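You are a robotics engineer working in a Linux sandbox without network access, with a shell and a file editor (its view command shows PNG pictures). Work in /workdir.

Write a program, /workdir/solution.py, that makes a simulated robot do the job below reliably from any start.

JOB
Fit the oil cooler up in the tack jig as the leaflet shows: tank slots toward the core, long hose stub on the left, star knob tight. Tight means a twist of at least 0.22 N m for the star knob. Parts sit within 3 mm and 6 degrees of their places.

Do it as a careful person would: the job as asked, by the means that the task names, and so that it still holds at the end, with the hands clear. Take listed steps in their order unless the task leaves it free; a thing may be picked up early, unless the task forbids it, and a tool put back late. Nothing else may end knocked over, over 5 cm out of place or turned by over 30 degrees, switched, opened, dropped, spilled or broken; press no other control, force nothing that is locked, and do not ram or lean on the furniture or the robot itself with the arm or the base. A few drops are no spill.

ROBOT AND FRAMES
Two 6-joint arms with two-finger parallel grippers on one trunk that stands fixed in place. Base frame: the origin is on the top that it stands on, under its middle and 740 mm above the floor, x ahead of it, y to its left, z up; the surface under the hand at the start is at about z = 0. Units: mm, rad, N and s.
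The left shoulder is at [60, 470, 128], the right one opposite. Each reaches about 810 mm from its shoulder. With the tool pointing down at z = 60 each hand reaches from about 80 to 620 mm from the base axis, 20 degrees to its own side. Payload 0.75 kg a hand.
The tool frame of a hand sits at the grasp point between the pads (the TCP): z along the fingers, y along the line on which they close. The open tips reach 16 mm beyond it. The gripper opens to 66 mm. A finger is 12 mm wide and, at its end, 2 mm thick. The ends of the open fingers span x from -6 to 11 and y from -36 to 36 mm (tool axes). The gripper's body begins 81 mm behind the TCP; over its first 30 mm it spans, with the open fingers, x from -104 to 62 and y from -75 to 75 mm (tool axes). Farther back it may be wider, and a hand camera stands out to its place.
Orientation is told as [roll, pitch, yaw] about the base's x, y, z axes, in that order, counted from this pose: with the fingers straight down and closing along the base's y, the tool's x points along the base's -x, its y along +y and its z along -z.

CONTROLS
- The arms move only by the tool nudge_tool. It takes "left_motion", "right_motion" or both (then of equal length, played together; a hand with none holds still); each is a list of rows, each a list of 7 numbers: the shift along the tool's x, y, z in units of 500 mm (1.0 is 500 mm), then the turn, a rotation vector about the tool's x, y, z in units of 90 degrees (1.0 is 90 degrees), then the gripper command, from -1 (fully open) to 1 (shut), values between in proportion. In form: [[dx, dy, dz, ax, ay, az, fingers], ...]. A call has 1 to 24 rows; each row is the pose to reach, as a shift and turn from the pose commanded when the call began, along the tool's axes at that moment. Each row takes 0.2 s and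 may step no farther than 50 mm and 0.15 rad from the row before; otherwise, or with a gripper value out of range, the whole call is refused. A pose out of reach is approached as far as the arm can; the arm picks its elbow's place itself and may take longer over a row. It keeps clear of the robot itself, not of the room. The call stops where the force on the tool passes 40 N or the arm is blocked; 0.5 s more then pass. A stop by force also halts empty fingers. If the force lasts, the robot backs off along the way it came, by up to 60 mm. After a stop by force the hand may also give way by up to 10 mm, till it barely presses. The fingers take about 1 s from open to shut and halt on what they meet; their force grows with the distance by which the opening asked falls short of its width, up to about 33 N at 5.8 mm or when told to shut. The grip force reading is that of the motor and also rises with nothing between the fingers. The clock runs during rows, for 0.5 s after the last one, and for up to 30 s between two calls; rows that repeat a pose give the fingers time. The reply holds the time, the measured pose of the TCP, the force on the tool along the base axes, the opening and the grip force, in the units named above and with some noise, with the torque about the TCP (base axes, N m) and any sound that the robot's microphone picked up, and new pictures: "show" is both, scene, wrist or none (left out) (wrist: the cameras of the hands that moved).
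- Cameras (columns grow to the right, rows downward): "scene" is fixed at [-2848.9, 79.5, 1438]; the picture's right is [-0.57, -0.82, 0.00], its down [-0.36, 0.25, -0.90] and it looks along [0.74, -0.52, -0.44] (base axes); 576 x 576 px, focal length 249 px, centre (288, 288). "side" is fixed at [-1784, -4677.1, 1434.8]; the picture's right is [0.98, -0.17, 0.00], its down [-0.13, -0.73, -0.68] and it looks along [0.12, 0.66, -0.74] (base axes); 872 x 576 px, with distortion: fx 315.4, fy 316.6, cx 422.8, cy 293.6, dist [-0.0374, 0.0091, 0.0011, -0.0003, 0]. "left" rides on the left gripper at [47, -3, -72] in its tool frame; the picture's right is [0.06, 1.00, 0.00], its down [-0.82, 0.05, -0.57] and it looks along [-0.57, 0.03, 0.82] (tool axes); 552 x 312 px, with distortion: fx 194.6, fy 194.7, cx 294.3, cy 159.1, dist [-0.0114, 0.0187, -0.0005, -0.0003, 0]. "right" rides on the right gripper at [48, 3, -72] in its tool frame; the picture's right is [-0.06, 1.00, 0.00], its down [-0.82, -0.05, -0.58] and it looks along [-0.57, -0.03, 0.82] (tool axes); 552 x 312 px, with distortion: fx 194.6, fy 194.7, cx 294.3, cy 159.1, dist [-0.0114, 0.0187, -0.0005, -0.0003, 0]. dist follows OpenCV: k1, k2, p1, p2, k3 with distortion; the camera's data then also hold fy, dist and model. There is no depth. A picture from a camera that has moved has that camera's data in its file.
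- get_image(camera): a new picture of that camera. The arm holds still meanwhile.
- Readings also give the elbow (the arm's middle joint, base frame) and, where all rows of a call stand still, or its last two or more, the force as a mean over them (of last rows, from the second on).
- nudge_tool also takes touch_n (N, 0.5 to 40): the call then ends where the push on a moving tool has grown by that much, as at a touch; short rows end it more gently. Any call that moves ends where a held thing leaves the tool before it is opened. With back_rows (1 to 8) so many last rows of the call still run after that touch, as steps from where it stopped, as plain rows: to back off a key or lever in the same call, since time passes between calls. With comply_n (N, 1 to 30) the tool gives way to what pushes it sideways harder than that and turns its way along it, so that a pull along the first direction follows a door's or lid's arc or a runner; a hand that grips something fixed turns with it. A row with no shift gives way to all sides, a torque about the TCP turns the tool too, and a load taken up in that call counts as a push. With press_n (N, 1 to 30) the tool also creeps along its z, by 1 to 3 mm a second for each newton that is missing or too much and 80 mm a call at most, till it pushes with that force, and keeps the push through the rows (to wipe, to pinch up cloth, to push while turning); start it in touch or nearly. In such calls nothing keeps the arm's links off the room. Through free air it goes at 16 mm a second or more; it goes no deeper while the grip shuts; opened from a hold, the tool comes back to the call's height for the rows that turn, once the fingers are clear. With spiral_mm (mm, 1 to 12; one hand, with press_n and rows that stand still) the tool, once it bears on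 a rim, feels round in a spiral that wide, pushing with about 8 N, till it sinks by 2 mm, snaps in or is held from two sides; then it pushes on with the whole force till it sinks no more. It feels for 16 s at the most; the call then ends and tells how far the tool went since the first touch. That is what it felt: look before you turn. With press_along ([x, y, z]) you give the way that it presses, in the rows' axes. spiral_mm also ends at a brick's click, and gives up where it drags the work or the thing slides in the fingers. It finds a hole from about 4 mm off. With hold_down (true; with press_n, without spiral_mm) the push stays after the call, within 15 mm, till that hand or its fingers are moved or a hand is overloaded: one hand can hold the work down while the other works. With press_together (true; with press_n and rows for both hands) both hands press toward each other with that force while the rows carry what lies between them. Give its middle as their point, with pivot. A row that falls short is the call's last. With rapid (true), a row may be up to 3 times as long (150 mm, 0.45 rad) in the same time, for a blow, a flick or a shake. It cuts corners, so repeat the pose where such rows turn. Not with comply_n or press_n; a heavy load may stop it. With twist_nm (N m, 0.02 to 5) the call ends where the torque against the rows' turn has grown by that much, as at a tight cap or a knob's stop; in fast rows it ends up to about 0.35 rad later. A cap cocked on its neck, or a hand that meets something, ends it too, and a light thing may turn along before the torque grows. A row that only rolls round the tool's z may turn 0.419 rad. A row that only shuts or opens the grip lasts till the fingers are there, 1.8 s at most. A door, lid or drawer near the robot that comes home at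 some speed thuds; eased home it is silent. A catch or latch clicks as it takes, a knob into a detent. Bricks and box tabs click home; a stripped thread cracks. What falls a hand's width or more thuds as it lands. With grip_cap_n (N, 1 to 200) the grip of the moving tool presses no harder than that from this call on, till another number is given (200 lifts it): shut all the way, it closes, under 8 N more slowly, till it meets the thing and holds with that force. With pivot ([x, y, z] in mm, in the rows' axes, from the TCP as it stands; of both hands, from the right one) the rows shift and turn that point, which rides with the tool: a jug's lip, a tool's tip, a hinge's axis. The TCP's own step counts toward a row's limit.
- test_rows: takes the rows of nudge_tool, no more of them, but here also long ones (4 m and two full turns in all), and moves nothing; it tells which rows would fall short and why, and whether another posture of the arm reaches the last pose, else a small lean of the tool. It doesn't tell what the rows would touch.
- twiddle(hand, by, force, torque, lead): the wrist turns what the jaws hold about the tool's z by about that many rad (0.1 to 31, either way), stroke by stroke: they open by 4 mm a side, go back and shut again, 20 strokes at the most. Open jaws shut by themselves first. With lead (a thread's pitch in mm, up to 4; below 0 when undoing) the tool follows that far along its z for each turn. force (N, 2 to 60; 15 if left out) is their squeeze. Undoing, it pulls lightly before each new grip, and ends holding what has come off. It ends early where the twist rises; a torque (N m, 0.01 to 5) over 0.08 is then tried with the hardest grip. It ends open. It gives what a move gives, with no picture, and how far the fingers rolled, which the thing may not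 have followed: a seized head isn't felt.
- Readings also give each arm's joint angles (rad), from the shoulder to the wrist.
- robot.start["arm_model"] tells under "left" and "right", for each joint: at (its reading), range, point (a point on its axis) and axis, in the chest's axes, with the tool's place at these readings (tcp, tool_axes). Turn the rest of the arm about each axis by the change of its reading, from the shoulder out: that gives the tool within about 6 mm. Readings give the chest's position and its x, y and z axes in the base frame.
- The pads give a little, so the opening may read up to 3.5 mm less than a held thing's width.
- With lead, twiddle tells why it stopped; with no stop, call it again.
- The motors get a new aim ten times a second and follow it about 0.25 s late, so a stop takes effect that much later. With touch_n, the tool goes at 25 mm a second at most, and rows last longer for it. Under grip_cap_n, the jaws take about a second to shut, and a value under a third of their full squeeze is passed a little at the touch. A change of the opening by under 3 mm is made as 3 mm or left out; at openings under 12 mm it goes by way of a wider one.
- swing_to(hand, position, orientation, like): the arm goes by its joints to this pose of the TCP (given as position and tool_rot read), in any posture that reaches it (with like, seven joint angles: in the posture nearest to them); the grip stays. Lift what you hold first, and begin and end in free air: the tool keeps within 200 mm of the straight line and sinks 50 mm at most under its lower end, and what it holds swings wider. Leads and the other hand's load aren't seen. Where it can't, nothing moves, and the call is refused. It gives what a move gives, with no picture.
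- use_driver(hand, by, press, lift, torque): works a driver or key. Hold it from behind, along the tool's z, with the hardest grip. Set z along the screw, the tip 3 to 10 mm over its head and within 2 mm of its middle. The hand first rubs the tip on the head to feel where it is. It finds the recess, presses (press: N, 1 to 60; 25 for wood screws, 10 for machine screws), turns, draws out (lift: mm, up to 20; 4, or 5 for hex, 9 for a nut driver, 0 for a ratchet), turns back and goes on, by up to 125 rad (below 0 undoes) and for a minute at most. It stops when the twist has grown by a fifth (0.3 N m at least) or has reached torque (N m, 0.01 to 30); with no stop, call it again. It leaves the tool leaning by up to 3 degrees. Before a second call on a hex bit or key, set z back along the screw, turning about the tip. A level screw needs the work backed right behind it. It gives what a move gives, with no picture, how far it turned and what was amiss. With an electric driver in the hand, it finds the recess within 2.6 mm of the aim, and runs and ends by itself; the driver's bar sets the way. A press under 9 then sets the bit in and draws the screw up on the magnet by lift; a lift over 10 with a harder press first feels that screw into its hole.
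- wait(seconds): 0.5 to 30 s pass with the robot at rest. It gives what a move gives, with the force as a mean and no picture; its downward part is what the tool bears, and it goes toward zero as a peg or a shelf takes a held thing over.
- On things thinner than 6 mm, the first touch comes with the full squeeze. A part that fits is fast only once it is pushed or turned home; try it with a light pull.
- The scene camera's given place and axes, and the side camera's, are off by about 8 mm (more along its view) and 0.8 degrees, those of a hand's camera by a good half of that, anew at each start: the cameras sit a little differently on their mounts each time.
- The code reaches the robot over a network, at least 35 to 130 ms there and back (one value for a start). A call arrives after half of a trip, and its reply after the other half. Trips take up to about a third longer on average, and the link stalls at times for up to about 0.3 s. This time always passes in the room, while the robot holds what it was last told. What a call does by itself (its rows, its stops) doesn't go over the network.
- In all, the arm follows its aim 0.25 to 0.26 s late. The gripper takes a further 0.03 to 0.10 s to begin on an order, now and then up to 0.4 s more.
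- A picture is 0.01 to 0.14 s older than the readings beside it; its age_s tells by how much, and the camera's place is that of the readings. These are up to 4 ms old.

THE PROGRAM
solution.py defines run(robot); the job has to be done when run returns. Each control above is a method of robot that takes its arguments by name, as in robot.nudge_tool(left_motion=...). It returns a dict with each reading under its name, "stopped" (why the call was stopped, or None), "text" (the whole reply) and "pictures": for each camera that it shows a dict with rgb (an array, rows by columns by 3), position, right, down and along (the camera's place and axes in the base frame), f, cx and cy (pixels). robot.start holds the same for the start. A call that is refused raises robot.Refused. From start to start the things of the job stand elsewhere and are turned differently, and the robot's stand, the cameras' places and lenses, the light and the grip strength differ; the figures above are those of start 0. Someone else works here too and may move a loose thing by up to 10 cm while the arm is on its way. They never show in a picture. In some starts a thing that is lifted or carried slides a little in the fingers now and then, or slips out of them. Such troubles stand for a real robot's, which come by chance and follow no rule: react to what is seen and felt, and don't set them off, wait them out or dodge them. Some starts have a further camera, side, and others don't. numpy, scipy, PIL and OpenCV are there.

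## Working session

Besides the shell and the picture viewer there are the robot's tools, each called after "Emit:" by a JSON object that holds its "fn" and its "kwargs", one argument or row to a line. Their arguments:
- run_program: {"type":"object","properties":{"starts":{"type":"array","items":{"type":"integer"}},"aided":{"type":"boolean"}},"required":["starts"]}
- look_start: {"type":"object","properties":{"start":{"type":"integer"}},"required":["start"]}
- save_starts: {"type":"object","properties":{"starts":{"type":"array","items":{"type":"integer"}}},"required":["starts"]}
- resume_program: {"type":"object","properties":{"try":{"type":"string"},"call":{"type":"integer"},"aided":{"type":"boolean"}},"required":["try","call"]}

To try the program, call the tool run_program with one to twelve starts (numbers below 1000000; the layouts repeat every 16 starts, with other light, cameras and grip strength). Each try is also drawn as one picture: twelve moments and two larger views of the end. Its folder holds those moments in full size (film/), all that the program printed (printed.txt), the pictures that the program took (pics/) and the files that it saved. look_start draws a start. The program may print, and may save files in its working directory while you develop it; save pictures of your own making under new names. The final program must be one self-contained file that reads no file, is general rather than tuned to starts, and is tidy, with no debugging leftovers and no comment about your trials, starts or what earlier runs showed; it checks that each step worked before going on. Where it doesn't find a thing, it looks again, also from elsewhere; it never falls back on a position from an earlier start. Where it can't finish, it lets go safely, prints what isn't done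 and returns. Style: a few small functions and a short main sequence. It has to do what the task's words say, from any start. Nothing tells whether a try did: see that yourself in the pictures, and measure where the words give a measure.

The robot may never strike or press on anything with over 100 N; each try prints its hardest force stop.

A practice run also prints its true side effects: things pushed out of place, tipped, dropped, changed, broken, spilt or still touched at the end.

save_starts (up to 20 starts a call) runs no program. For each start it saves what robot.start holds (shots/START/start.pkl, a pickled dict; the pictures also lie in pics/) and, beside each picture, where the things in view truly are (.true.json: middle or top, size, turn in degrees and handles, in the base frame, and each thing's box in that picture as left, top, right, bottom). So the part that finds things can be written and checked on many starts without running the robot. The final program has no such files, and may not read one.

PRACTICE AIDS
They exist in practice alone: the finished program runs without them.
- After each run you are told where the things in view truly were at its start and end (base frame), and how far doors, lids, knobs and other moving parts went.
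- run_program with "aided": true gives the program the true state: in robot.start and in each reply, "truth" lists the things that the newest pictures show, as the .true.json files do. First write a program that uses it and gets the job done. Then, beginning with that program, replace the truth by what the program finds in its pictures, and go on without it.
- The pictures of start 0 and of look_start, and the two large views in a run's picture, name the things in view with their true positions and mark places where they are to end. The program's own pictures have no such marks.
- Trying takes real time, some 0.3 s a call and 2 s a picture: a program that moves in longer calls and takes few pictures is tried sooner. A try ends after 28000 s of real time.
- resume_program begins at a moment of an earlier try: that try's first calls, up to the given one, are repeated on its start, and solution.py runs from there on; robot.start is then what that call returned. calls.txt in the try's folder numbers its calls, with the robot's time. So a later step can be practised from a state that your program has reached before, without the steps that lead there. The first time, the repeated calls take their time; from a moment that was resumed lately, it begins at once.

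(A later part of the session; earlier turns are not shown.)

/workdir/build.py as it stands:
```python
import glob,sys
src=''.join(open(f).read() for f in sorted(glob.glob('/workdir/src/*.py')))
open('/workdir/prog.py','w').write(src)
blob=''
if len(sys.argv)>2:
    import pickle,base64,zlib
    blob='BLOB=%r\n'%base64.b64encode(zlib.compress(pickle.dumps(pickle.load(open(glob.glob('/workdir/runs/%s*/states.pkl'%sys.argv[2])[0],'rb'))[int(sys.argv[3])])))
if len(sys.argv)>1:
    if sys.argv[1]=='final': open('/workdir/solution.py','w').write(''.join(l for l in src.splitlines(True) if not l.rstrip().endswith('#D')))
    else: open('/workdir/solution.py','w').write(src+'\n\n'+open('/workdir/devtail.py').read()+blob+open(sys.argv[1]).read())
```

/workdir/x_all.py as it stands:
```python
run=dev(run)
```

Emit:
{"fn": "run_program", "kwargs": {
  "starts": [112,113,114,115,116,117,118,119,120,121,122,123]
}}

```text
start 112: the program ran to its end; ended at 996 s after 534 calls; force stops 0; side effects: none; picture: runs/043_start112/film.png
truly, at the start (base frame, mm): small core middle [516.0, 384.0, 43.0], turned 76.0 degrees; hold-down strap middle [471.0, -207.0, 5.0], turned -119.0 degrees; slotted tank middle [428.0, 387.0, 38.0], turned -21.0 degrees; tank lid middle [481.0, 98.0, 6.0], turned 107.0 degrees; slotted tank middle [342.0, -149.0, 38.0], turned 43.0 degrees; tank lid middle [413.0, -71.0, 6.0], turned -164.0 degrees; short threaded boss middle [483.0, -329.0, 12.0], turned -110.0 degrees; star knob middle [261.0, -250.0, 14.0], turned -150.0 degrees; tack jig middle [271.0, 50.0, 61.0], turned -90.0 degrees; leaflet middle [701.0, 68.0, 133.0], turned -89.0 degrees
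truly, at the end (base frame, mm): small core middle [248.0, 51.0, 55.0], turned -90.0 degrees; hold-down strap middle [280.0, 51.0, 103.0], turned -89.0 degrees; slotted tank middle [249.0, 150.0, 54.0], turned 91.0 degrees; tank lid middle [249.0, 150.0, 92.0], turned 91.0 degrees; foot plate middle [247.0, -60.0, 20.0], turned -90.0 degrees; slotted tank middle [247.0, -47.0, 54.0], turned -90.0 degrees; tank lid middle [248.0, -47.0, 92.0], turned 90.0 degrees; long hose stub middle [249.0, 150.0, 112.0], turned 65.0 degrees; short threaded boss middle [248.0, -47.0, 102.0], turned -51.0 degrees; star knob middle [289.0, 51.0, 122.0], turned -74.0 degrees; wide fin middle [247.0, -495.0, 5.0], turned -90.0 degrees; wide fin middle [332.0, -495.0, 5.0], turned -90.0 degrees; narrow fin middle [407.0, -495.0, 5.0], turned -90.0 degrees; long bar middle [460.0, -495.0, 5.0], turned -90.0 degrees; long bar middle [505.0, -495.0, 5.0], turned -90.0 degrees; short bar middle [355.0, -685.0, 5.0], turned 0.0 degrees
Trouble: the lid is not where it was seen.
Trouble: the lid has left the hand.
The oil cooler is fitted up and the star knob is tight.

start 113: the program ran to its end; ended at 923 s after 498 calls; force stops 0; side effects: none; picture: runs/043_start113/film.png
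truly, at the start (base frame, mm): small core middle [475.0, 343.0, 43.0], turned -154.0 degrees; hold-down strap middle [397.0, -81.0, 5.0], turned -172.0 degrees; foot plate middle [148.0, 229.0, 8.0], turned -147.0 degrees; slotted tank middle [359.0, 449.0, 38.0], turned -149.0 degrees; tank lid middle [340.0, 292.0, 6.0], turned 108.0 degrees; foot plate middle [470.0, -144.0, 8.0], turned 105.0 degrees; slotted tank middle [349.0, -204.0, 38.0], turned -29.0 degrees; tank lid middle [389.0, 97.0, 6.0], turned 36.0 degrees; long hose stub middle [243.0, 299.0, 22.0], turned 146.0 degrees; short threaded boss middle [482.0, -246.0, 12.0], turned -165.0 degrees; star knob middle [317.0, -288.0, 14.0], turned -134.0 degrees; tack jig middle [271.0, 50.0, 61.0], turned -90.0 degrees; leaflet middle [700.0, 76.0, 133.0], turned -99.0 degrees
truly, at the end (base frame, mm): small core middle [248.0, 51.0, 55.0], turned 90.0 degrees; hold-down strap middle [281.0, 51.0, 103.0], turned -90.0 degrees; foot plate middle [249.0, 162.0, 20.0], turned 90.0 degrees; slotted tank middle [249.0, 149.0, 54.0], turned 90.0 degrees; tank lid middle [249.0, 149.0, 92.0], turned 90.0 degrees; foot plate middle [249.0, -61.0, 20.0], turned -90.0 degrees; slotted tank middle [249.0, -48.0, 54.0], turned -90.0 degrees; tank lid middle [249.0, -48.0, 92.0], turned 90.0 degrees; long hose stub middle [250.0, 149.0, 112.0], turned -95.0 degrees; short threaded boss middle [250.0, -48.0, 102.0], turned -104.0 degrees; star knob middle [290.0, 50.0, 122.0], turned -114.0 degrees; wide fin middle [247.0, -495.0, 5.0], turned -90.0 degrees; wide fin middle [332.0, -495.0, 5.0], turned -90.0 degrees; narrow fin middle [407.0, -495.0, 5.0], turned -90.0 degrees; long bar middle [460.0, -495.0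, 5.0], turned -90.0 degrees; long bar middle [505.0, -495.0, 5.0], turned -90.0 degrees
Trouble: the long hose stub has left the hand.
Trouble: the long hose stub had fallen over.
The oil cooler is fitted up and the star knob is tight.

start 114: the program ran to its end; ended at 1228 s after 633 calls; force stops 0; side effects: none; picture: runs/043_start114/film.png
truly, at the start (base frame, mm): small core middle [504.0, 287.0, 43.0], turned 127.0 degrees; hold-down strap middle [405.0, -242.0, 5.0], turned -85.0 degrees; foot plate middle [387.0, 134.0, 8.0], turned -7.0 degrees; slotted tank middle [394.0, 276.0, 38.0], turned 161.0 degrees; tank lid middle [260.0, 339.0, 6.0], turned -72.0 degrees; foot plate middle [402.0, 21.0, 8.0], turned 72.0 degrees; slotted tank middle [240.0, -194.0, 38.0], turned 46.0 degrees; tank lid middle [503.0, 83.0, 6.0], turned -17.0 degrees; long hose stub middle [379.0, 428.0, 22.0], turned 69.0 degrees; star knob middle [381.0, -333.0, 14.0], turned -165.0 degrees; tack jig middle [271.0, 50.0, 61.0], turned -90.0 degrees; leaflet middle [687.0, 155.0, 133.0], turned -89.0 degrees
truly, at the end (base frame, mm): small core middle [248.0, 50.0, 55.0], turned 90.0 degrees; hold-down strap middle [281.0, 51.0, 103.0], turned -90.0 degrees; tank lid middle [249.0, 148.0, 92.0], turned -90.0 degrees; foot plate middle [248.0, -62.0, 20.0], turned -90.0 degrees; slotted tank middle [248.0, -49.0, 54.0], turned -90.0 degrees; long hose stub middle [249.0, 148.0, 112.0], turned -19.0 degrees; star knob middle [290.0, 50.0, 122.0], turned -27.0 degrees; wide fin middle [247.0, -495.0, 5.0], turned -90.0 degrees; wide fin middle [332.0, -495.0, 5.0], turned -90.0 degrees; narrow fin middle [407.0, -495.0, 5.0], turned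 -90.0 degrees; long bar middle [460.0, -495.0, 5.0], turned -90.0 degrees; long bar middle [505.0, -495.0, 5.0], turned -90.0 degrees; brazing fixture middle [260.0, -730.0, 47.0], turned -90.0 degrees
Trouble: the fingers do not get down beside the foot plate.
Trouble: the fingers did not close round the foot plate.
Trouble: the fingers did not close round the foot plate.
Trouble: the fingers do not get down beside the foot plate.
The oil cooler is fitted up and the star knob is tight.

start 115: the program ran to its end; ended at 842 s after 449 calls; force stops 0; side effects: none; picture: runs/043_start115/film.png
truly, at the start (base frame, mm): small core middle [506.0, 381.0, 43.0], turned -18.0 degrees; hold-down strap middle [487.0, -15.0, 5.0], turned -34.0 degrees; foot plate middle [429.0, 204.0, 8.0], turned 148.0 degrees; slotted tank middle [343.0, 335.0, 38.0], turned 81.0 degrees; tank lid middle [204.0, 343.0, 6.0], turned -74.0 degrees; foot plate middle [426.0, -154.0, 8.0], turned 172.0 degrees; slotted tank middle [310.0, -160.0, 38.0], turned -135.0 degrees; long hose stub middle [230.0, 271.0, 22.0], turned 132.0 degrees; short threaded boss middle [446.0, -237.0, 12.0], turned -129.0 degrees; star knob middle [200.0, -169.0, 14.0], turned 125.0 degrees; tack jig middle [271.0, 50.0, 61.0], turned -90.0 degrees; leaflet middle [711.0, -5.0, 133.0], turned -90.0 degrees
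truly, at the end (base frame, mm): small core middle [248.0, 50.0, 55.0], turned -90.0 degrees; hold-down strap middle [282.0, 50.0, 103.0], turned -90.0 degrees; slotted tank middle [249.0, 149.0, 54.0], turned 90.0 degrees; tank lid middle [249.0, 149.0, 92.0], turned -90.0 degrees; foot plate middle [248.0, -62.0, 20.0], turned -90.0 degrees; slotted tank middle [248.0, -49.0, 54.0], turned -90.0 degrees; tank lid middle [248.0, -49.0, 92.0], turned -90.0 degrees; long hose stub middle [250.0, 149.0, 112.0], turned 101.0 degrees; short threaded boss middle [248.0, -49.0, 102.0], turned -68.0 degrees; star knob middle [290.0, 50.0, 122.0], turned -178.0 degrees; wide fin middle [247.0, -495.0, 5.0], turned -90.0 degrees; wide fin middle [332.0, -495.0, 5.0], turned -90.0 degrees; narrow fin middle [407.0, -495.0, 5.0], turned -90.0 degrees; long bar middle [460.0, -495.0, 5.0], turned -90.0 degrees; long bar middle [505.0, -495.0, 5.0], turned -90.0 degrees; short bar middle [355.0, -685.0, 5.0], turned 0.0 degrees
Trouble: the lid has left the hand.
The oil cooler is fitted up and the star knob is tight.

start 116: the program ran to its end; ended at 701 s after 371 calls; force stops 0; side effects: none; picture: runs/043_start116/film.png
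truly, at the start (base frame, mm): small core middle [407.0, 500.0, 43.0], turned 116.0 degrees; hold-down strap middle [225.0, -187.0, 5.0], turned -150.0 degrees; foot plate middle [352.0, 264.0, 8.0], turned 25.0 degrees; slotted tank middle [214.0, 391.0, 38.0], turned -110.0 degrees; tank lid middle [493.0, 164.0, 6.0], turned -8.0 degrees; slotted tank middle [399.0, -279.0, 38.0], turned -163.0 degrees; tank lid middle [371.0, -176.0, 6.0], turned 29.0 degrees; star knob middle [259.0, -337.0, 14.0], turned 7.0 degrees; tack jig middle [271.0, 50.0, 61.0], turned -90.0 degrees; leaflet middle [698.0, 11.0, 133.0], turned -87.0 degrees
truly, at the end (base frame, mm): small core middle [248.0, 50.0, 55.0], turned 90.0 degrees; hold-down strap middle [281.0, 49.0, 103.0], turned -88.0 degrees; slotted tank middle [249.0, 149.0, 54.0], turned 90.0 degrees; tank lid middle [249.0, 149.0, 92.0], turned -90.0 degrees; foot plate middle [248.0, -62.0, 20.0], turned -90.0 degrees; slotted tank middle [249.0, -49.0, 54.0], turned -90.0 degrees; tank lid middle [248.0, -48.0, 92.0], turned 90.0 degrees; long hose stub middle [250.0, 149.0, 112.0], turned 92.0 degrees; short threaded boss middle [248.0, -48.0, 102.0], turned 54.0 degrees; star knob middle [290.0, 50.0, 122.0], turned 69.0 degrees; wide fin middle [247.0, -495.0, 5.0], turned -90.0 degrees; wide fin middle [332.0, -495.0, 5.0], turned -90.0 degrees; narrow fin middle [407.0, -495.0, 5.0], turned -90.0 degrees; long bar middle [460.0, -495.0, 5.0], turned -90.0 degrees; long bar middle [505.0, -495.0, 5.0], turned -90.0 degrees; brazing fixture middle [260.0, -730.0, 47.0], turned -90.0 degrees
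The oil cooler is fitted up and the star knob is tight.

start 117: the program ran to its end; ended at 1284 s after 644 calls; force stops 0; side effects: none; picture: runs/043_start117/film.png
truly, at the start (base frame, mm): small core middle [526.0, 297.0, 43.0], turned -60.0 degrees; hold-down strap middle [505.0, 30.0, 5.0], turned -80.0 degrees; foot plate middle [402.0, 116.0, 8.0], turned 31.0 degrees; slotted tank middle [405.0, 264.0, 38.0], turned -96.0 degrees; tank lid middle [234.0, 492.0, 6.0], turned -147.0 degrees; foot plate middle [289.0, -238.0, 8.0], turned 26.0 degrees; slotted tank middle [464.0, -271.0, 38.0], turned 71.0 degrees; tank lid middle [571.0, -58.0, 6.0], turned 72.0 degrees; long hose stub middle [252.0, 379.0, 22.0], turned 111.0 degrees; star knob middle [365.0, -333.0, 14.0], turned -93.0 degrees; tack jig middle [271.0, 50.0, 61.0], turned -90.0 degrees; leaflet middle [724.0, -4.0, 133.0], turned -88.0 degrees
truly, at the end (base frame, mm): small core middle [249.0, 49.0, 55.0], turned -90.0 degrees; hold-down strap middle [281.0, 50.0, 103.0], turned -90.0 degrees; slotted tank middle [250.0, 148.0, 54.0], turned 91.0 degrees; tank lid middle [250.0, 148.0, 92.0], turned 91.0 degrees; foot plate middle [248.0, -62.0, 20.0], turned -90.0 degrees; slotted tank middle [248.0, -49.0, 54.0], turned -90.0 degrees; tank lid middle [247.0, -49.0, 92.0], turned -90.0 degrees; long hose stub middle [250.0, 147.0, 112.0], turned 45.0 degrees; short threaded boss middle [248.0, -49.0, 102.0], turned 120.0 degrees; star knob middle [290.0, 50.0, 122.0], turned -70.0 degrees; wide fin middle [247.0, -495.0, 5.0], turned -90.0 degrees; wide fin middle [332.0, -495.0, 5.0], turned -90.0 degrees; narrow fin middle [407.0, -495.0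, 5.0], turned -90.0 degrees; long bar middle [460.0, -495.0, 5.0], turned -90.0 degrees; short bar middle [355.0, -685.0, 5.0], turned 0.0 degrees; long bar middle [505.0, -495.0, 5.0], turned -90.0 degrees
Trouble: the tank has left the hand.
Trouble: the tank had fallen over.
Trouble: the long hose stub is not where it was seen.
The oil cooler is fitted up and the star knob is tight.

start 118: the program ran to its end; ended at 711 s after 373 calls; force stops 0; side effects: none; picture: runs/043_start118/film.png
truly, at the start (base frame, mm): small core middle [556.0, 378.0, 43.0], turned -71.0 degrees; hold-down strap middle [384.0, -68.0, 5.0], turned 0.0 degrees; foot plate middle [391.0, 146.0, 8.0], turned -131.0 degrees; slotted tank middle [410.0, 261.0, 38.0], turned 31.0 degrees; tank lid middle [242.0, 280.0, 6.0], turned -106.0 degrees; slotted tank middle [401.0, -255.0, 38.0], turned -162.0 degrees; tank lid middle [510.0, 55.0, 6.0], turned 126.0 degrees; long hose stub middle [238.0, 391.0, 22.0], turned 113.0 degrees; tack jig middle [271.0, 50.0, 61.0], turned -90.0 degrees; leaflet middle [676.0, -48.0, 133.0], turned -93.0 degrees
truly, at the end (base frame, mm): small core middle [248.0, 50.0, 55.0], turned -90.0 degrees; hold-down strap middle [281.0, 50.0, 103.0], turned -90.0 degrees; slotted tank middle [249.0, 149.0, 54.0], turned 90.0 degrees; tank lid middle [250.0, 149.0, 92.0], turned -90.0 degrees; foot plate middle [248.0, -62.0, 20.0], turned -90.0 degrees; slotted tank middle [248.0, -49.0, 54.0], turned -90.0 degrees; tank lid middle [248.0, -48.0, 92.0], turned 90.0 degrees; long hose stub middle [250.0, 149.0, 112.0], turned 54.0 degrees; short threaded boss middle [247.0, -48.0, 102.0], turned 18.0 degrees; star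 knob middle [290.0, 50.0, 122.0], turned 47.0 degrees; wide fin middle [247.0, -495.0, 5.0], turned -90.0 degrees; wide fin middle [332.0, -495.0, 5.0], turned -90.0 degrees; narrow fin middle [407.0, -495.0, 5.0], turned -90.0 degrees; long bar middle [460.0, -495.0, 5.0], turned -90.0 degrees; long bar middle [505.0, -495.0, 5.0], turned -90.0 degrees; short bar middle [355.0, -685.0, 5.0], turned 0.0 degrees
The oil cooler is fitted up and the star knob is tight.

start 119: the program ran to its end; ended at 838 s after 440 calls; force stops 0; side effects: none; picture: runs/043_start119/film.png
truly, at the start (base frame, mm): small core middle [495.0, 425.0, 43.0], turned -131.0 degrees; hold-down strap middle [423.0, 105.0, 5.0], turned 134.0 degrees; slotted tank middle [304.0, 321.0, 38.0], turned 39.0 degrees; foot plate middle [428.0, -38.0, 8.0], turned 101.0 degrees; slotted tank middle [482.0, -191.0, 38.0], turned -81.0 degrees; long hose stub middle [253.0, 475.0, 22.0], turned -121.0 degrees; short threaded boss middle [397.0, -250.0, 12.0], turned 84.0 degrees; star knob middle [373.0, -315.0, 14.0], turned 12.0 degrees; tack jig middle [271.0, 50.0, 61.0], turned -90.0 degrees; leaflet middle [706.0, 104.0, 133.0], turned -87.0 degrees
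truly, at the end (base frame, mm): small core middle [248.0, 50.0, 55.0], turned 90.0 degrees; hold-down strap middle [281.0, 50.0, 103.0], turned -90.0 degrees; tank lid middle [248.0, -48.0, 92.0], turned -91.0 degrees; foot plate middle [248.0, -62.0, 20.0], turned -90.0 degrees; slotted tank middle [248.0, -49.0, 54.0], turned -90.0 degrees; tank lid middle [249.0, 149.0, 92.0], turned -90.0 degrees; long hose stub middle [250.0, 149.0, 112.0], turned 156.0 degrees; short threaded boss middle [248.0, -48.0, 102.0], turned 143.0 degrees; star knob middle [290.0, 50.0, 122.0], turned 49.0 degrees; wide fin middle [247.0, -495.0, 5.0], turned -90.0 degrees; wide fin middle [332.0, -495.0, 5.0], turned -90.0 degrees; narrow fin middle [407.0, -495.0, 5.0], turned -90.0 degrees; long bar middle [460.0, -495.0, 5.0], turned -90.0 degrees; long bar middle [505.0, -495.0, 5.0], turned -90.0 degrees; brazing fixture middle [260.0, -730.0, 47.0], turned -90.0 degrees; graphite block middle [423.0, -730.0, 5.0], turned -90.0 degrees
Trouble: the tank has left the hand.
The oil cooler is fitted up and the star knob is tight.

start 120: the program ran to its end; ended at 838 s after 440 calls; force stops 0; side effects: none; picture: runs/043_start120/film.png
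truly, at the start (base frame, mm): small core middle [508.0, 405.0, 43.0], turned 88.0 degrees; hold-down strap middle [239.0, -150.0, 5.0], turned 103.0 degrees; foot plate middle [89.0, 198.0, 8.0], turned -113.0 degrees; slotted tank middle [366.0, 259.0, 38.0], turned 137.0 degrees; tank lid middle [402.0, 379.0, 6.0], turned -147.0 degrees; foot plate middle [390.0, -219.0, 8.0], turned 12.0 degrees; slotted tank middle [276.0, -278.0, 38.0], turned 47.0 degrees; tank lid middle [462.0, -12.0, 6.0], turned -82.0 degrees; long hose stub middle [257.0, 279.0, 22.0], turned 123.0 degrees; short threaded boss middle [158.0, -336.0, 12.0], turned -44.0 degrees; star knob middle [367.0, -324.0, 14.0], turned -170.0 degrees; tack jig middle [271.0, 50.0, 61.0], turned -90.0 degrees; leaflet middle [671.0, -42.0, 133.0], turned -109.0 degrees
truly, at the end (base frame, mm): small core middle [248.0, 50.0, 55.0], turned 90.0 degrees; hold-down strap middle [281.0, 50.0, 103.0], turned -90.0 degrees; foot plate middle [248.0, 162.0, 20.0], turned 90.0 degrees; slotted tank middle [249.0, 149.0, 54.0], turned 90.0 degrees; tank lid middle [249.0, 149.0, 92.0], turned 90.0 degrees; foot plate middle [247.0, -62.0, 20.0], turned -90.0 degrees; slotted tank middle [247.0, -49.0, 54.0], turned -90.0 degrees; tank lid middle [247.0, -49.0, 92.0], turned 90.0 degrees; long hose stub middle [249.0, 149.0, 112.0], turned 93.0 degrees; short threaded boss middle [247.0, -49.0, 102.0], turned -43.0 degrees; star knob middle [290.0, 50.0, 122.0], turned -55.0 degrees; wide fin middle [247.0, -495.0, 5.0], turned -90.0 degrees; wide fin middle [332.0, -495.0, 5.0], turned -90.0 degrees; narrow fin middle [407.0, -495.0, 5.0], turned -90.0 degrees; long bar middle [460.0, -495.0, 5.0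], turned -90.0 degrees; short bar middle [355.0, -685.0, 5.0], turned 0.0 degrees
The oil cooler is fitted up and the star knob is tight.

start 121: the program ran to its end; ended at 1053 s after 547 calls; force stops 0; side effects: none; picture: runs/043_start121/film.png
truly, at the start (base frame, mm): small core middle [511.0, 368.0, 43.0], turned 76.0 degrees; hold-down strap middle [327.0, -168.0, 5.0], turned -68.0 degrees; foot plate middle [367.0, 208.0, 8.0], turned 16.0 degrees; slotted tank middle [340.0, 425.0, 38.0], turned -22.0 degrees; tank lid middle [363.0, 21.0, 6.0], turned -52.0 degrees; foot plate middle [482.0, -29.0, 8.0], turned -59.0 degrees; slotted tank middle [361.0, -80.0, 38.0], turned -153.0 degrees; tank lid middle [161.0, -309.0, 6.0], turned 11.0 degrees; long hose stub middle [207.0, 477.0, 22.0], turned -153.0 degrees; short threaded boss middle [275.0, -93.0, 12.0], turned 94.0 degrees; star knob middle [290.0, -280.0, 14.0], turned 149.0 degrees; tack jig middle [221.0, 100.0, 61.0], turned -90.0 degrees; leaflet middle [675.0, 78.0, 133.0], turned -89.0 degrees
truly, at the end (base frame, mm): small core middle [198.0, 100.0, 55.0], turned -90.0 degrees; hold-down strap middle [231.0, 101.0, 103.0], turned -90.0 degrees; foot plate middle [199.0, 212.0, 20.0], turned 91.0 degrees; slotted tank middle [199.0, 199.0, 54.0], turned 91.0 degrees; tank lid middle [200.0, 199.0, 92.0], turned -89.0 degrees; foot plate middle [198.0, -11.0, 20.0], turned -90.0 degrees; slotted tank middle [198.0, 2.0, 54.0], turned -90.0 degrees; tank lid middle [198.0, 2.0, 92.0], turned 90.0 degrees; long hose stub middle [200.0, 199.0, 112.0], turned 119.0 degrees; short threaded boss middle [197.0, 2.0, 102.0], turned 93.0 degrees; star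 knob middle [240.0, 100.0, 122.0], turned -74.0 degrees; wide fin middle [197.0, -445.0, 5.0], turned -90.0 degrees; wide fin middle [282.0, -445.0, 5.0], turned -90.0 degrees; narrow fin middle [357.0, -445.0, 5.0], turned -90.0 degrees; long bar middle [410.0, -445.0, 5.0], turned -90.0 degrees; short bar middle [305.0, -635.0, 5.0], turned 0.0 degrees
Trouble: the fingers did not close round the foot plate.
Trouble: the lid is not where it was seen.
The oil cooler is fitted up and the star knob is tight.

start 122: the program ran to its end; ended at 1120 s after 616 calls; force stops 0; side effects: none; picture: runs/043_start122/film.png
truly, at the start (base frame, mm): small core middle [458.0, 251.0, 43.0], turned 17.0 degrees; hold-down strap middle [460.0, -49.0, 5.0], turned 126.0 degrees; foot plate middle [348.0, 97.0, 8.0], turned -163.0 degrees; slotted tank middle [215.0, 430.0, 38.0], turned -22.0 degrees; tank lid middle [337.0, 316.0, 6.0], turned -94.0 degrees; foot plate middle [381.0, -200.0, 8.0], turned 43.0 degrees; slotted tank middle [363.0, -71.0, 38.0], turned 92.0 degrees; tank lid middle [358.0, 24.0, 6.0], turned 47.0 degrees; short threaded boss middle [289.0, -256.0, 12.0], turned 42.0 degrees; star knob middle [256.0, -171.0, 14.0], turned -88.0 degrees; tack jig middle [221.0, 100.0, 61.0], turned -90.0 degrees; leaflet middle [687.0, 106.0, 133.0], turned -88.0 degrees; wide fin middle [282.0, -445.0, 5.0], turned -90.0 degrees
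truly, at the end (base frame, mm): small core middle [198.0, 100.0, 55.0], turned -90.0 degrees; hold-down strap middle [230.0, 100.0, 103.0], turned 90.0 degrees; slotted tank middle [199.0, 199.0, 54.0], turned 90.0 degrees; tank lid middle [199.0, 199.0, 92.0], turned -90.0 degrees; foot plate middle [198.0, -12.0, 20.0], turned -90.0 degrees; slotted tank middle [198.0, 1.0, 54.0], turned -90.0 degrees; tank lid middle [198.0, 1.0, 92.0], turned -90.0 degrees; long hose stub middle [199.0, 199.0, 112.0], turned 126.0 degrees; short threaded boss middle [199.0, 1.0, 102.0], turned 101.0 degrees; star knob middle [240.0, 100.0, 122.0], turned 46.0 degrees; wide fin middle [282.0, -445.0, 5.0], turned -90.0 degrees; wide fin middle [197.0, -445.0, 5.0], turned -90.0 degrees; narrow fin middle [357.0, -445.0, 5.0], turned -90.0 degrees; long bar middle [410.0, -445.0, 5.0], turned -90.0 degrees; long bar middle [455.0, -445.0, 5.0], turned -90.0 degrees; short bar middle [305.0, -635.0, 5.0], turned 0.0 degrees
Trouble: there is no free way for the left arm.
Trouble: there is no free way for the left arm.
Trouble: there is no free way for the left arm.
Trouble: the strap has left the hand.
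The oil cooler is fitted up and the star knob is tight.

start 123: the program ran to its end; ended at 902 s after 489 calls; force stops 0; side effects: none; picture: runs/043_start123/film.png
truly, at the start (base frame, mm): small core middle [547.0, 292.0, 43.0], turned 63.0 degrees; hold-down strap middle [508.0, -13.0, 5.0], turned 100.0 degrees; foot plate middle [426.0, 281.0, 8.0], turned -11.0 degrees; slotted tank middle [254.0, 278.0, 38.0], turned -70.0 degrees; slotted tank middle [293.0, -166.0, 38.0], turned -41.0 degrees; tank lid middle [423.0, 39.0, 6.0], turned -169.0 degrees; short threaded boss middle [366.0, -217.0, 12.0], turned -66.0 degrees; star knob middle [427.0, -315.0, 14.0], turned 136.0 degrees; tack jig middle [271.0, 50.0, 61.0], turned -90.0 degrees; leaflet middle [744.0, 28.0, 133.0], turned -90.0 degrees
truly, at the end (base frame, mm): small core middle [248.0, 50.0, 55.0], turned 90.0 degrees; hold-down strap middle [280.0, 51.0, 103.0], turned 89.0 degrees; foot plate middle [248.0, -62.0, 20.0], turned -90.0 degrees; slotted tank middle [248.0, -49.0, 54.0], turned -90.0 degrees; tank lid middle [248.0, -49.0, 92.0], turned -90.0 degrees; short threaded boss middle [248.0, -49.0, 102.0], turned -7.0 degrees; star knob middle [290.0, 50.0, 122.0], turned 142.0 degrees; wide fin middle [247.0, -495.0, 5.0], turned -90.0 degrees; wide fin middle [332.0, -495.0, 5.0], turned -90.0 degrees; narrow fin middle [407.0, -495.0, 5.0], turned -90.0 degrees; long bar middle [460.0, -495.0, 5.0], turned -90.0 degrees; long bar middle [505.0, -495.0, 5.0], turned -90.0 degrees; short bar middle [355.0, -685.0, 5.0], turned 0.0 degrees; brazing fixture middle [260.0, -730.0, 47.0], turned -90.0 degrees; graphite block middle [423.0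, -730.0, 5.0], turned -90.0 degrees
Trouble: the strap has left the hand.
The oil cooler is fitted up and the star knob is tight.
```

```bash
cd /workdir && cp solution.py old/final_043.py && cp -r src old/src_043 && ls runs/043_start123/ runs/043_start123/pics | head -30; ls runs/043_start123/pics | wc -l; ls runs/043_start123/pics | tail -75 | grep png | tr '\n' ' '; grep -n "" runs/043_start123/calls.txt | sed -n 290,330p | tr '\n' ';'
```

```text
runs/043_start123/:
calls.txt
film
film.png
pics
printed.txt
solution.py

runs/043_start123/pics:
000_left.json
000_left.png
000_right.json
000_right.png
000_scene.json
000_scene.png
000_side.json
000_side.png
007_left.json
007_left.png
010_left.json
010_left.png
012_left.json
012_left.png
014_left.json
014_left.png
017_left.json
017_left.png
019_left.json
019_left.png
021_left.json
282
348_left.png 350_left.png 352_left.png 354_right.png 356_right.png 358_right.png 360_right.png 362_right.png 364_right.png 366_right.png 368_right.png 370_right.png 374_left.png 377_left.png 380_left.png 384_right.png 387_right.png 393_right.png 402_left.png 405_left.png 413_left.png 415_left.png 417_left.png 421_left.png 426_left.png 430_right.png 432_right.png 439_right.png 449_left.png 451_left.png 453_left.png 459_left.png 461_left.png 465_left.png 469_left.png 472_left.png 474_left.png 535_left.png 290:290 521.6 s nudge_tool;291:291 523.6 s nudge_tool;292:292 527.8 s nudge_tool;293:293 528.6 s swing_to;294:294 529.4 s swing_to;295:295 531.4 s nudge_tool;296:296 531.5 s get_image;297:297 533.7 s nudge_tool;298:298 533.8 s get_image;299:299 536.2 s nudge_tool;300:300 536.3 s get_image;301:301 538.1 s nudge_tool;302:302 538.1 s get_image;303:303 539.5 s nudge_tool;304:304 539.6 s get_image;305:305 542.2 s nudge_tool;306:306 542.3 s get_image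;307:307 544.1 s nudge_tool;308:308 544.2 s get_image;309:309 546.6 s nudge_tool;310:310 546.6 s get_image;311:311 548.2 s nudge_tool;312:312 548.3 s get_image;313:313 550.3 s nudge_tool;314:314 550.4 s get_image;315:315 552.6 s nudge_tool;316:316 552.7 s get_image;317:317 555.1 s nudge_tool;318:318 555.1 s get_image;319:319 557.0 s nudge_tool;320:320 557.0 s get_image;321:321 558.4 s nudge_tool;322:322 558.5 s get_image;323:323 561.0 s nudge_tool;324:324 561.0 s get_image;325:325 562.8 s nudge_tool;326:326 562.9 s get_image;327:327 565.3 s nudge_tool;328:328 565.4 s get_image;329:329 567.0 s nudge_tool;330:330 567.1 s get_image;
```

View /workdir/runs/043_start123/film.png

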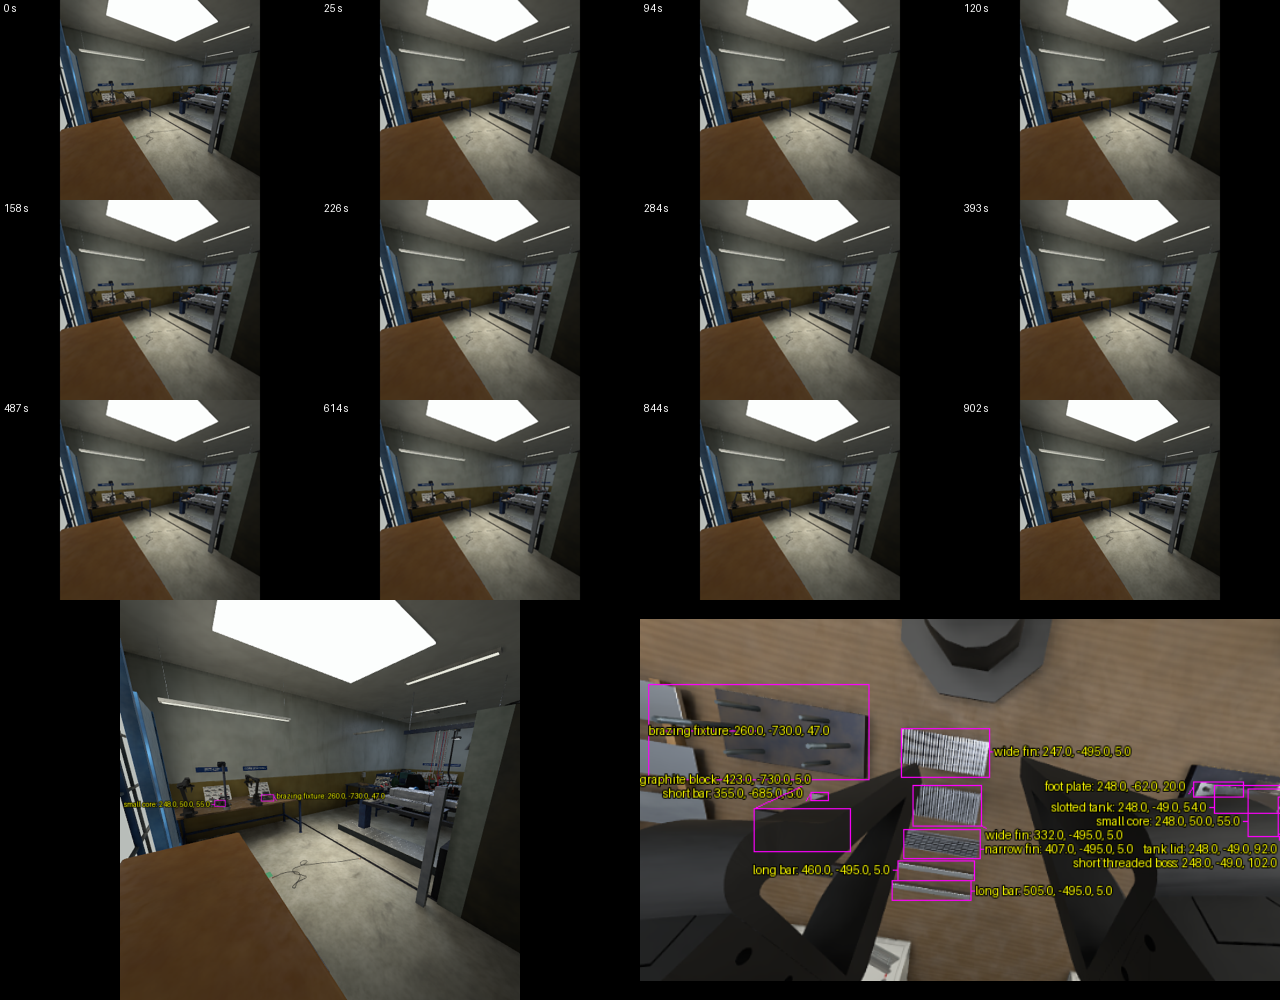

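```bash
cd /workdir && ls runs/043_start123/pics | grep png | sed -n 75,112p | tr '\n' ' '; cat cr2.py
```

```text
245_left.png 248_left.png 256_left.png 257_left.png 259_left.png 261_left.png 264_left.png 267_left.png 271_left.png 274_right.png 276_right.png 283_right.png 284_right.png 286_right.png 288_right.png 291_right.png 296_right.png 299_right.png 301_right.png 309_right.png 318_left.png 320_left.png 322_left.png 335_left.png 337_left.png 339_left.png 341_left.png 343_left.png 346_left.png 348_left.png 350_left.png 352_left.png 354_right.png 356_right.png 358_right.png 360_right.png 362_right.png 364_right.png import sys,cv2,glob,numpy as np
# cr2.py run x0 x1 y0 y1 scale n... crops from the pics folder
run=glob.glob('/workdir/runs/%s*'%sys.argv[1])[0];x0,x1,y0,y1=map(int,sys.argv[2:6]);sc=float(sys.argv[6]);ims=[]
for n in sys.argv[7:]:
    im=cv2.imread(glob.glob('%s/pics/%03d_*.png'%(run,int(n)))[0])[y0:y1,x0:x1]
    im=cv2.resize((255*(im/max(np.percentile(im,99),1)).clip(0,1)**.8).astype(np.uint8),None,fx=sc,fy=sc,interpolation=cv2.INTER_CUBIC)
    cv2.putText(im,n,(5,20),0,0.7,(0,255,255),2);ims.append(im)
c=max(1,1500//ims[0].shape[1]);c=min(c,len(ims))
while len(ims)%c:ims.append(ims[0]*0)
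cv2.imwrite('/workdir/tmp/m.png',np.vstack([np.hstack(ims[i:i+c]) for i in range(0,len(ims),c)]))
```

```bash
cd /workdir && python3 cr2.py 043_start123 130 460 0 230 1.5 318 320 322 384 387 393 402 405 413
```

```text
(no output)
```

View /workdir/tmp/m.png

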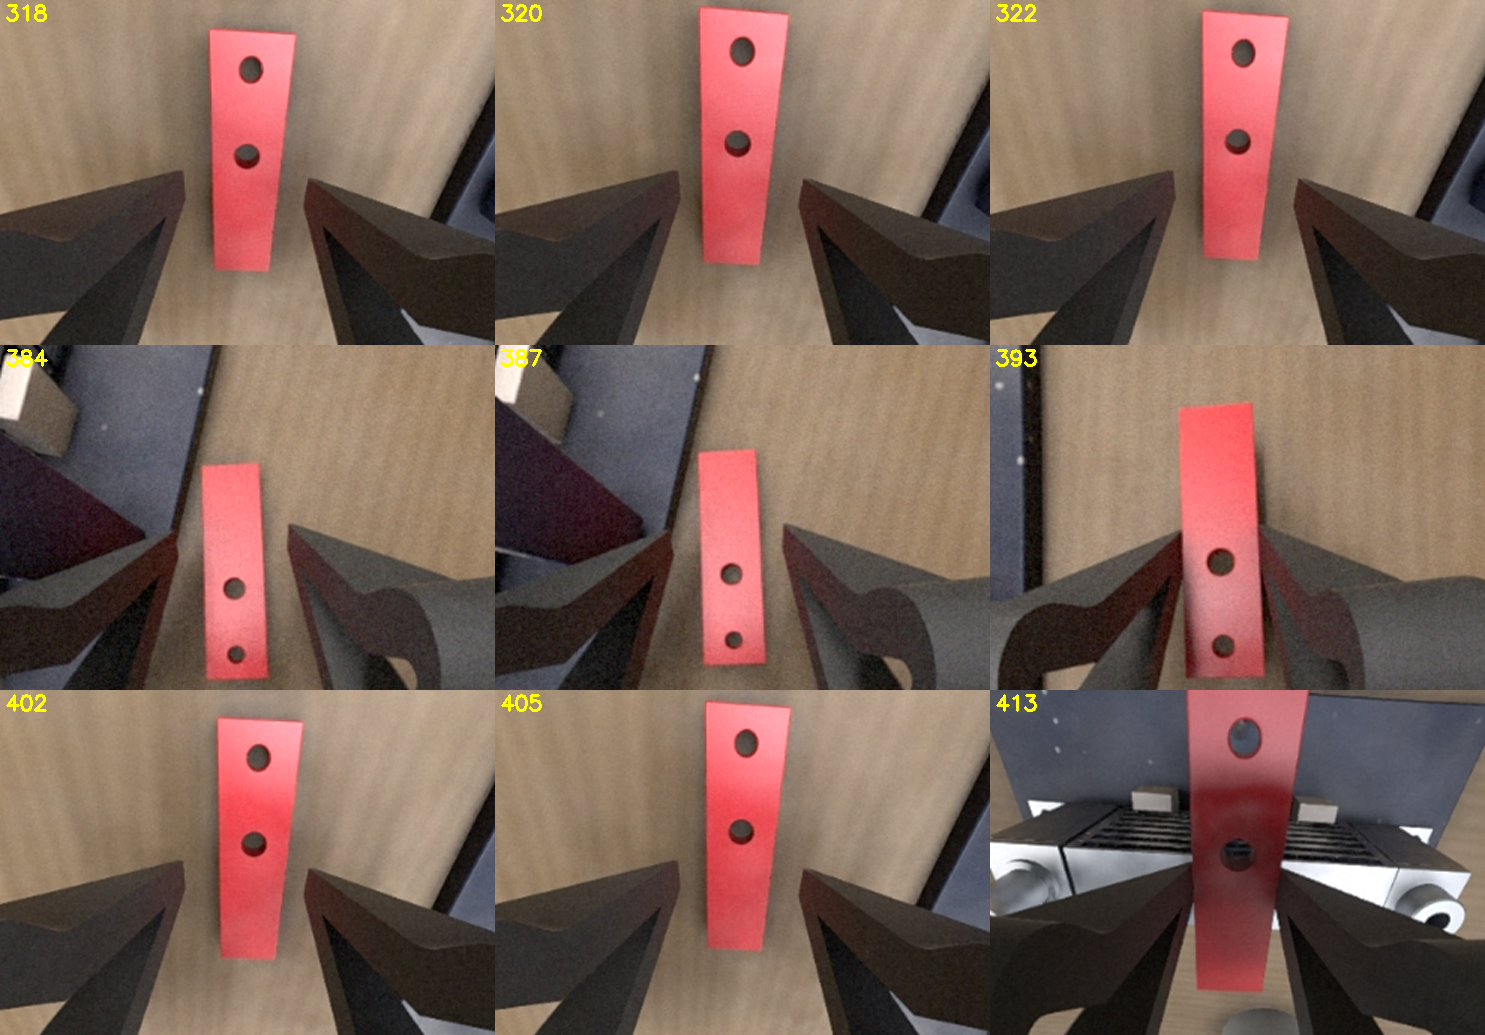

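```bash
cd /workdir && grep -l "strap has left" runs/*/printed.txt; for f in $(grep -l "strap has left" runs/*/notes.txt); do echo $f; grep -n "strap" $f | grep -v "held\|align" | grep -B3 -A5 "has left" | cut -c1-210; done; ls runs/043_start122/pics | grep png | sed -n 95,175p | tr '\n' ' '; grep swing runs/043_start122/calls.txt | tr '\n' ';'
```

```text
runs/022_start19/printed.txt
runs/023_start37/printed.txt
runs/023_start39/printed.txt
runs/041_start30/printed.txt
runs/043_start122/printed.txt
runs/043_start123/printed.txt
runs/022_start19/notes.txt
210:#305 PLAN strap left 24.25 tilt 0 [283.76  49.34  98.  ]
212:#309 spot strap left q 0.75 171 moved [-0.   1.8 -0.3 -0.1  0.3  0.1] at [423.41  52.    -0.34] ('hold-down strap', [422.0, 54.0, 5.0], 0.0)
214:#311 spot strap left q 0.78 175 moved [ 0.  -0.2 -0.1 -0.   0.1 -0. ] at [423.62  52.04  -0.48] ('hold-down strap', [422.0, 54.0, 5.0], 0.0)
219:#316 TROUBLE the strap has left the hand
221:#355 found strap 0.50 [354.  58.]
223:#355 TROUBLE no hand can take the strap
225:#391 found strap 0.55 [354.  58.]
227:#391 TROUBLE no hand can take the strap
229:#427 found strap 0.52 [354.  58.]
runs/023_start37/notes.txt
227:#358 PLAN strap left 24.98 tilt 0 [282.21  51.84  98.  ]
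229:#361 spot strap left q 0.69 182 moved [ 1.4 -0.8  2.2  0.   0.2  0.4] at [424.36  51.81   2.24] ('hold-down strap', [424.0, 48.0, 5.0], 45.0)
231:#363 spot strap left q 0.72 182 moved [-0.2  0.1  0.  -0.   0.1 -0. ] at [424.41  51.64   2.28] ('hold-down strap', [424.0, 48.0, 5.0], 45.0)
236:#368 TROUBLE the strap has left the hand
238:#407 found strap 0.72 [422.  54.]
240:#407 PLAN strap left 34.07 tilt 0 [282.23  51.8   98.  ]
242:#410 spot strap left q 0.69 182 moved [ 1.6 -0.5  2.3 -0.   0.2 -0.1] at [422.19  55.55   2.28] ('hold-down strap', [421.0, 52.0, 5.0], 39.0)
251:#423 SEATED strap [ 0.  -0.1  1.1 -0.2 -1.1 -0.2] 2.05 ('hold-down strap', [282.0, 50.0, 103.0], -90.0)
252:#427 FINAL strap q 0.55 [-0.7  0.   1.4 -0.2 -1.4 -0.2] 2.57 ('hold-down strap', [281.0, 50.0, 103.0], -90.0)
runs/023_start39/notes.txt
203:#332 PLAN strap left 20.74 tilt 0 [276.17  50.37  98.  ]
205:#335 spot strap left q 0.77 182 moved [-0.2 -1.2  0.4 -0.   0.1  0. ] at [417.37 107.65   0.43] ('hold-down strap', [423.0, 105.0, 5.0], 134.0)
207:#337 spot strap left q 0.79 176 moved [ 0.1 -0.2 -0.1 -0.   0.2 -0.1] at [417.22 107.73   0.33] ('hold-down strap', [423.0, 105.0, 5.0], 134.0)
212:#342 TROUBLE the strap has left the hand
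214:#381 found strap 0.76 [380. 162.]
216:#381 PLAN strap left 21.30 tilt 0 [276.16  50.58  98.01]
218:#383 spot strap left q 0.78 172 moved [ 0.6 -1.2  0.2 -0.   0.1 -0.1] at [378.42 163.64   0.18] ('hold-down strap', [385.0, 161.0, 5.0], -59.0)
220:#385 spot strap left q 0.77 174 moved [-0.3 -0.   0.  -0.   0.1 -0. ] at [378.69 163.83   0.18] ('hold-down strap', [385.0, 161.0, 5.0], -59.0)
229:#398 SEATED strap [ 0.6  0.4 -0.   0.1  0.3 -0.1] 0.69 ('hold-down strap', [282.0, 50.0, 103.0], 90.0)
runs/035_start4/notes.txt
14:#38 found strap 0.74 [ 224. -188.]
47:#83 spot strap right q 0.59 175 moved [ 1.2 -1.7 -0.3  0.1 -0.  -0.1] at [ 222.13 -189.9    -0.31] ('hold-down strap', [225.0, -187.0, 5.0], -150.0)
49:#85 spot strap right q 0.61 175 moved [ 0.2  0.   0.1  0.  -0.1  0.2] at [ 222.25 -190.03   -0.22] ('hold-down strap', [225.0, -187.0, 5.0], -150.0)
54:#90 TROUBLE the strap has left the hand
203:#247 T hold-down strap [227.0, -184.0, 5.0] -155.00 0 3
runs/041_start30/notes.txt
402:#795 PLAN strap left 26.05 tilt 0 [283.18  51.36  97.98]
404:#799 spot strap left q 0.73 175 moved [-2.1 -1.1  1.3 -0.  -0.1  0.5] at [423.01  55.11   1.24] ('hold-down strap', [422.0, 53.0, 5.0], -179.0)
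406:#801 spot strap left q 0.68 164 moved [-0.1  0.1 -0.1 -0.  -0.1  0. ] at [423.14  55.16   1.12] ('hold-down strap', [422.0, 53.0, 5.0], -179.0)
411:#806 TROUBLE the strap has left the hand
413:#845 found strap 0 0.76 [422.  56.] ('hold-down strap', [420.0, 54.0, 5.0], 179.0)
419:#854   place [422.  56.] 3 ('hold-down strap', [420.0, 54.0, 5.0], 179.0)
420:#854    close strap 0 181 [0.56 0.6  0.47] [420.59  55.71   0.38] lean 0
421:#854 found strap 0 181.01 [420.59  55.71] ('hold-down strap', [420.0, 54.0, 5.0], 179.0)
422:#854 PLAN strap left 35.30 tilt 0 [283.04  51.39  97.98]
305_left.png 309_left.png 314_left.png 316_left.png 318_left.png 320_left.png 322_left.png 324_left.png 327_left.png 329_left.png 331_left.png 333_right.png 335_right.png 337_right.png 339_right.png 341_right.png 343_right.png 345_right.png 347_right.png 349_right.png 352_left.png 355_left.png 360_left.png 362_left.png 364_left.png 366_left.png 368_left.png 370_left.png 373_left.png 375_left.png 377_left.png 379_right.png 381_right.png 383_right.png 385_right.png 387_right.png 389_right.png 391_right.png 393_right.png 395_right.png 398_left.png 401_left.png 403_left.png 410_left.png 411_left.png 413_left.png 416_left.png 418_left.png 420_left.png 422_left.png 425_left.png 429_left.png 432_right.png 434_right.png 441_right.png 442_right.png 444_right.png 446_right.png 449_right.png 453_right.png 455_right.png 457_right.png 470_left.png 472_left.png 474_left.png 476_left.png 478_left.png 480_left.png 482_left.png 484_left.png 486_left.png 488_right.png 490_right.png 492_right.png 494_right.png 496_right.png 499_right.png 501_right.png 503_right.png 505_right.png 508_left.png 2 3.1 s swing_to;4 7.7 s swing_to;230 429.5 s swing_to;231 430.3 s swing_to;274 501.7 s swing_to;275 502.5 s swing_to;318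 574.8 s swing_to;319 575.6 s swing_to;420 741.5 s swing_to;424 749.1 s swing_to;504 896.3 s swing_to;615 1119.7 s swing_to;616 1120.4 s swing_to;
```

```bash
cd /workdir && python3 build.py x_all.py; ls runs/043_start114/pics | grep png | sed -n 20,75p | tr '\n' ' '; grep swing runs/043_start114/calls.txt | tr '\n' ';'; ls runs/043_start121/pics | grep png | sed -n 20,45p | tr '\n' ' '; grep swing runs/043_start121/calls.txt | tr '\n' ';'
```

```text
042_right.png 045_right.png 047_right.png 051_left.png 060_left.png 062_left.png 065_left.png 068_left.png 073_left.png 079_right.png 081_right.png 083_right.png 092_left.png 094_left.png 097_left.png 099_left.png 101_left.png 103_left.png 106_left.png 108_left.png 110_left.png 112_right.png 115_right.png 117_right.png 119_right.png 121_right.png 123_right.png 126_right.png 128_right.png 130_right.png 134_left.png 137_left.png 141_left.png 146_right.png 148_right.png 162_left.png 164_left.png 166_left.png 168_left.png 170_left.png 172_left.png 174_left.png 177_left.png 179_left.png 181_right.png 183_right.png 185_right.png 187_right.png 189_right.png 192_right.png 194_right.png 196_right.png 198_right.png 202_left.png 205_left.png 208_left.png 2 3.1 s swing_to;4 8.0 s swing_to;72 135.9 s swing_to;74 141.8 s swing_to;131 246.7 s swing_to;135 256.1 s swing_to;194 370.0 s swing_to;195 370.8 s swing_to;250 481.8 s swing_to;252 487.9 s swing_to;557 1068.5 s swing_to;632 1227.6 s swing_to;633 1228.4 s swing_to;042_right.png 045_right.png 047_right.png 051_left.png 060_left.png 062_left.png 066_left.png 071_left.png 075_left.png 077_left.png 090_left.png 092_left.png 095_left.png 097_left.png 099_left.png 101_left.png 104_left.png 106_left.png 108_left.png 110_right.png 113_right.png 115_right.png 117_right.png 119_right.png 122_right.png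 124_right.png 2 2.8 s swing_to;4 7.6 s swing_to;72 131.5 s swing_to;73 132.3 s swing_to;189 365.8 s swing_to;245 476.9 s swing_to;246 477.7 s swing_to;477 904.0 s swing_to;546 1052.2 s swing_to;547 1053.0 s swing_to;
```

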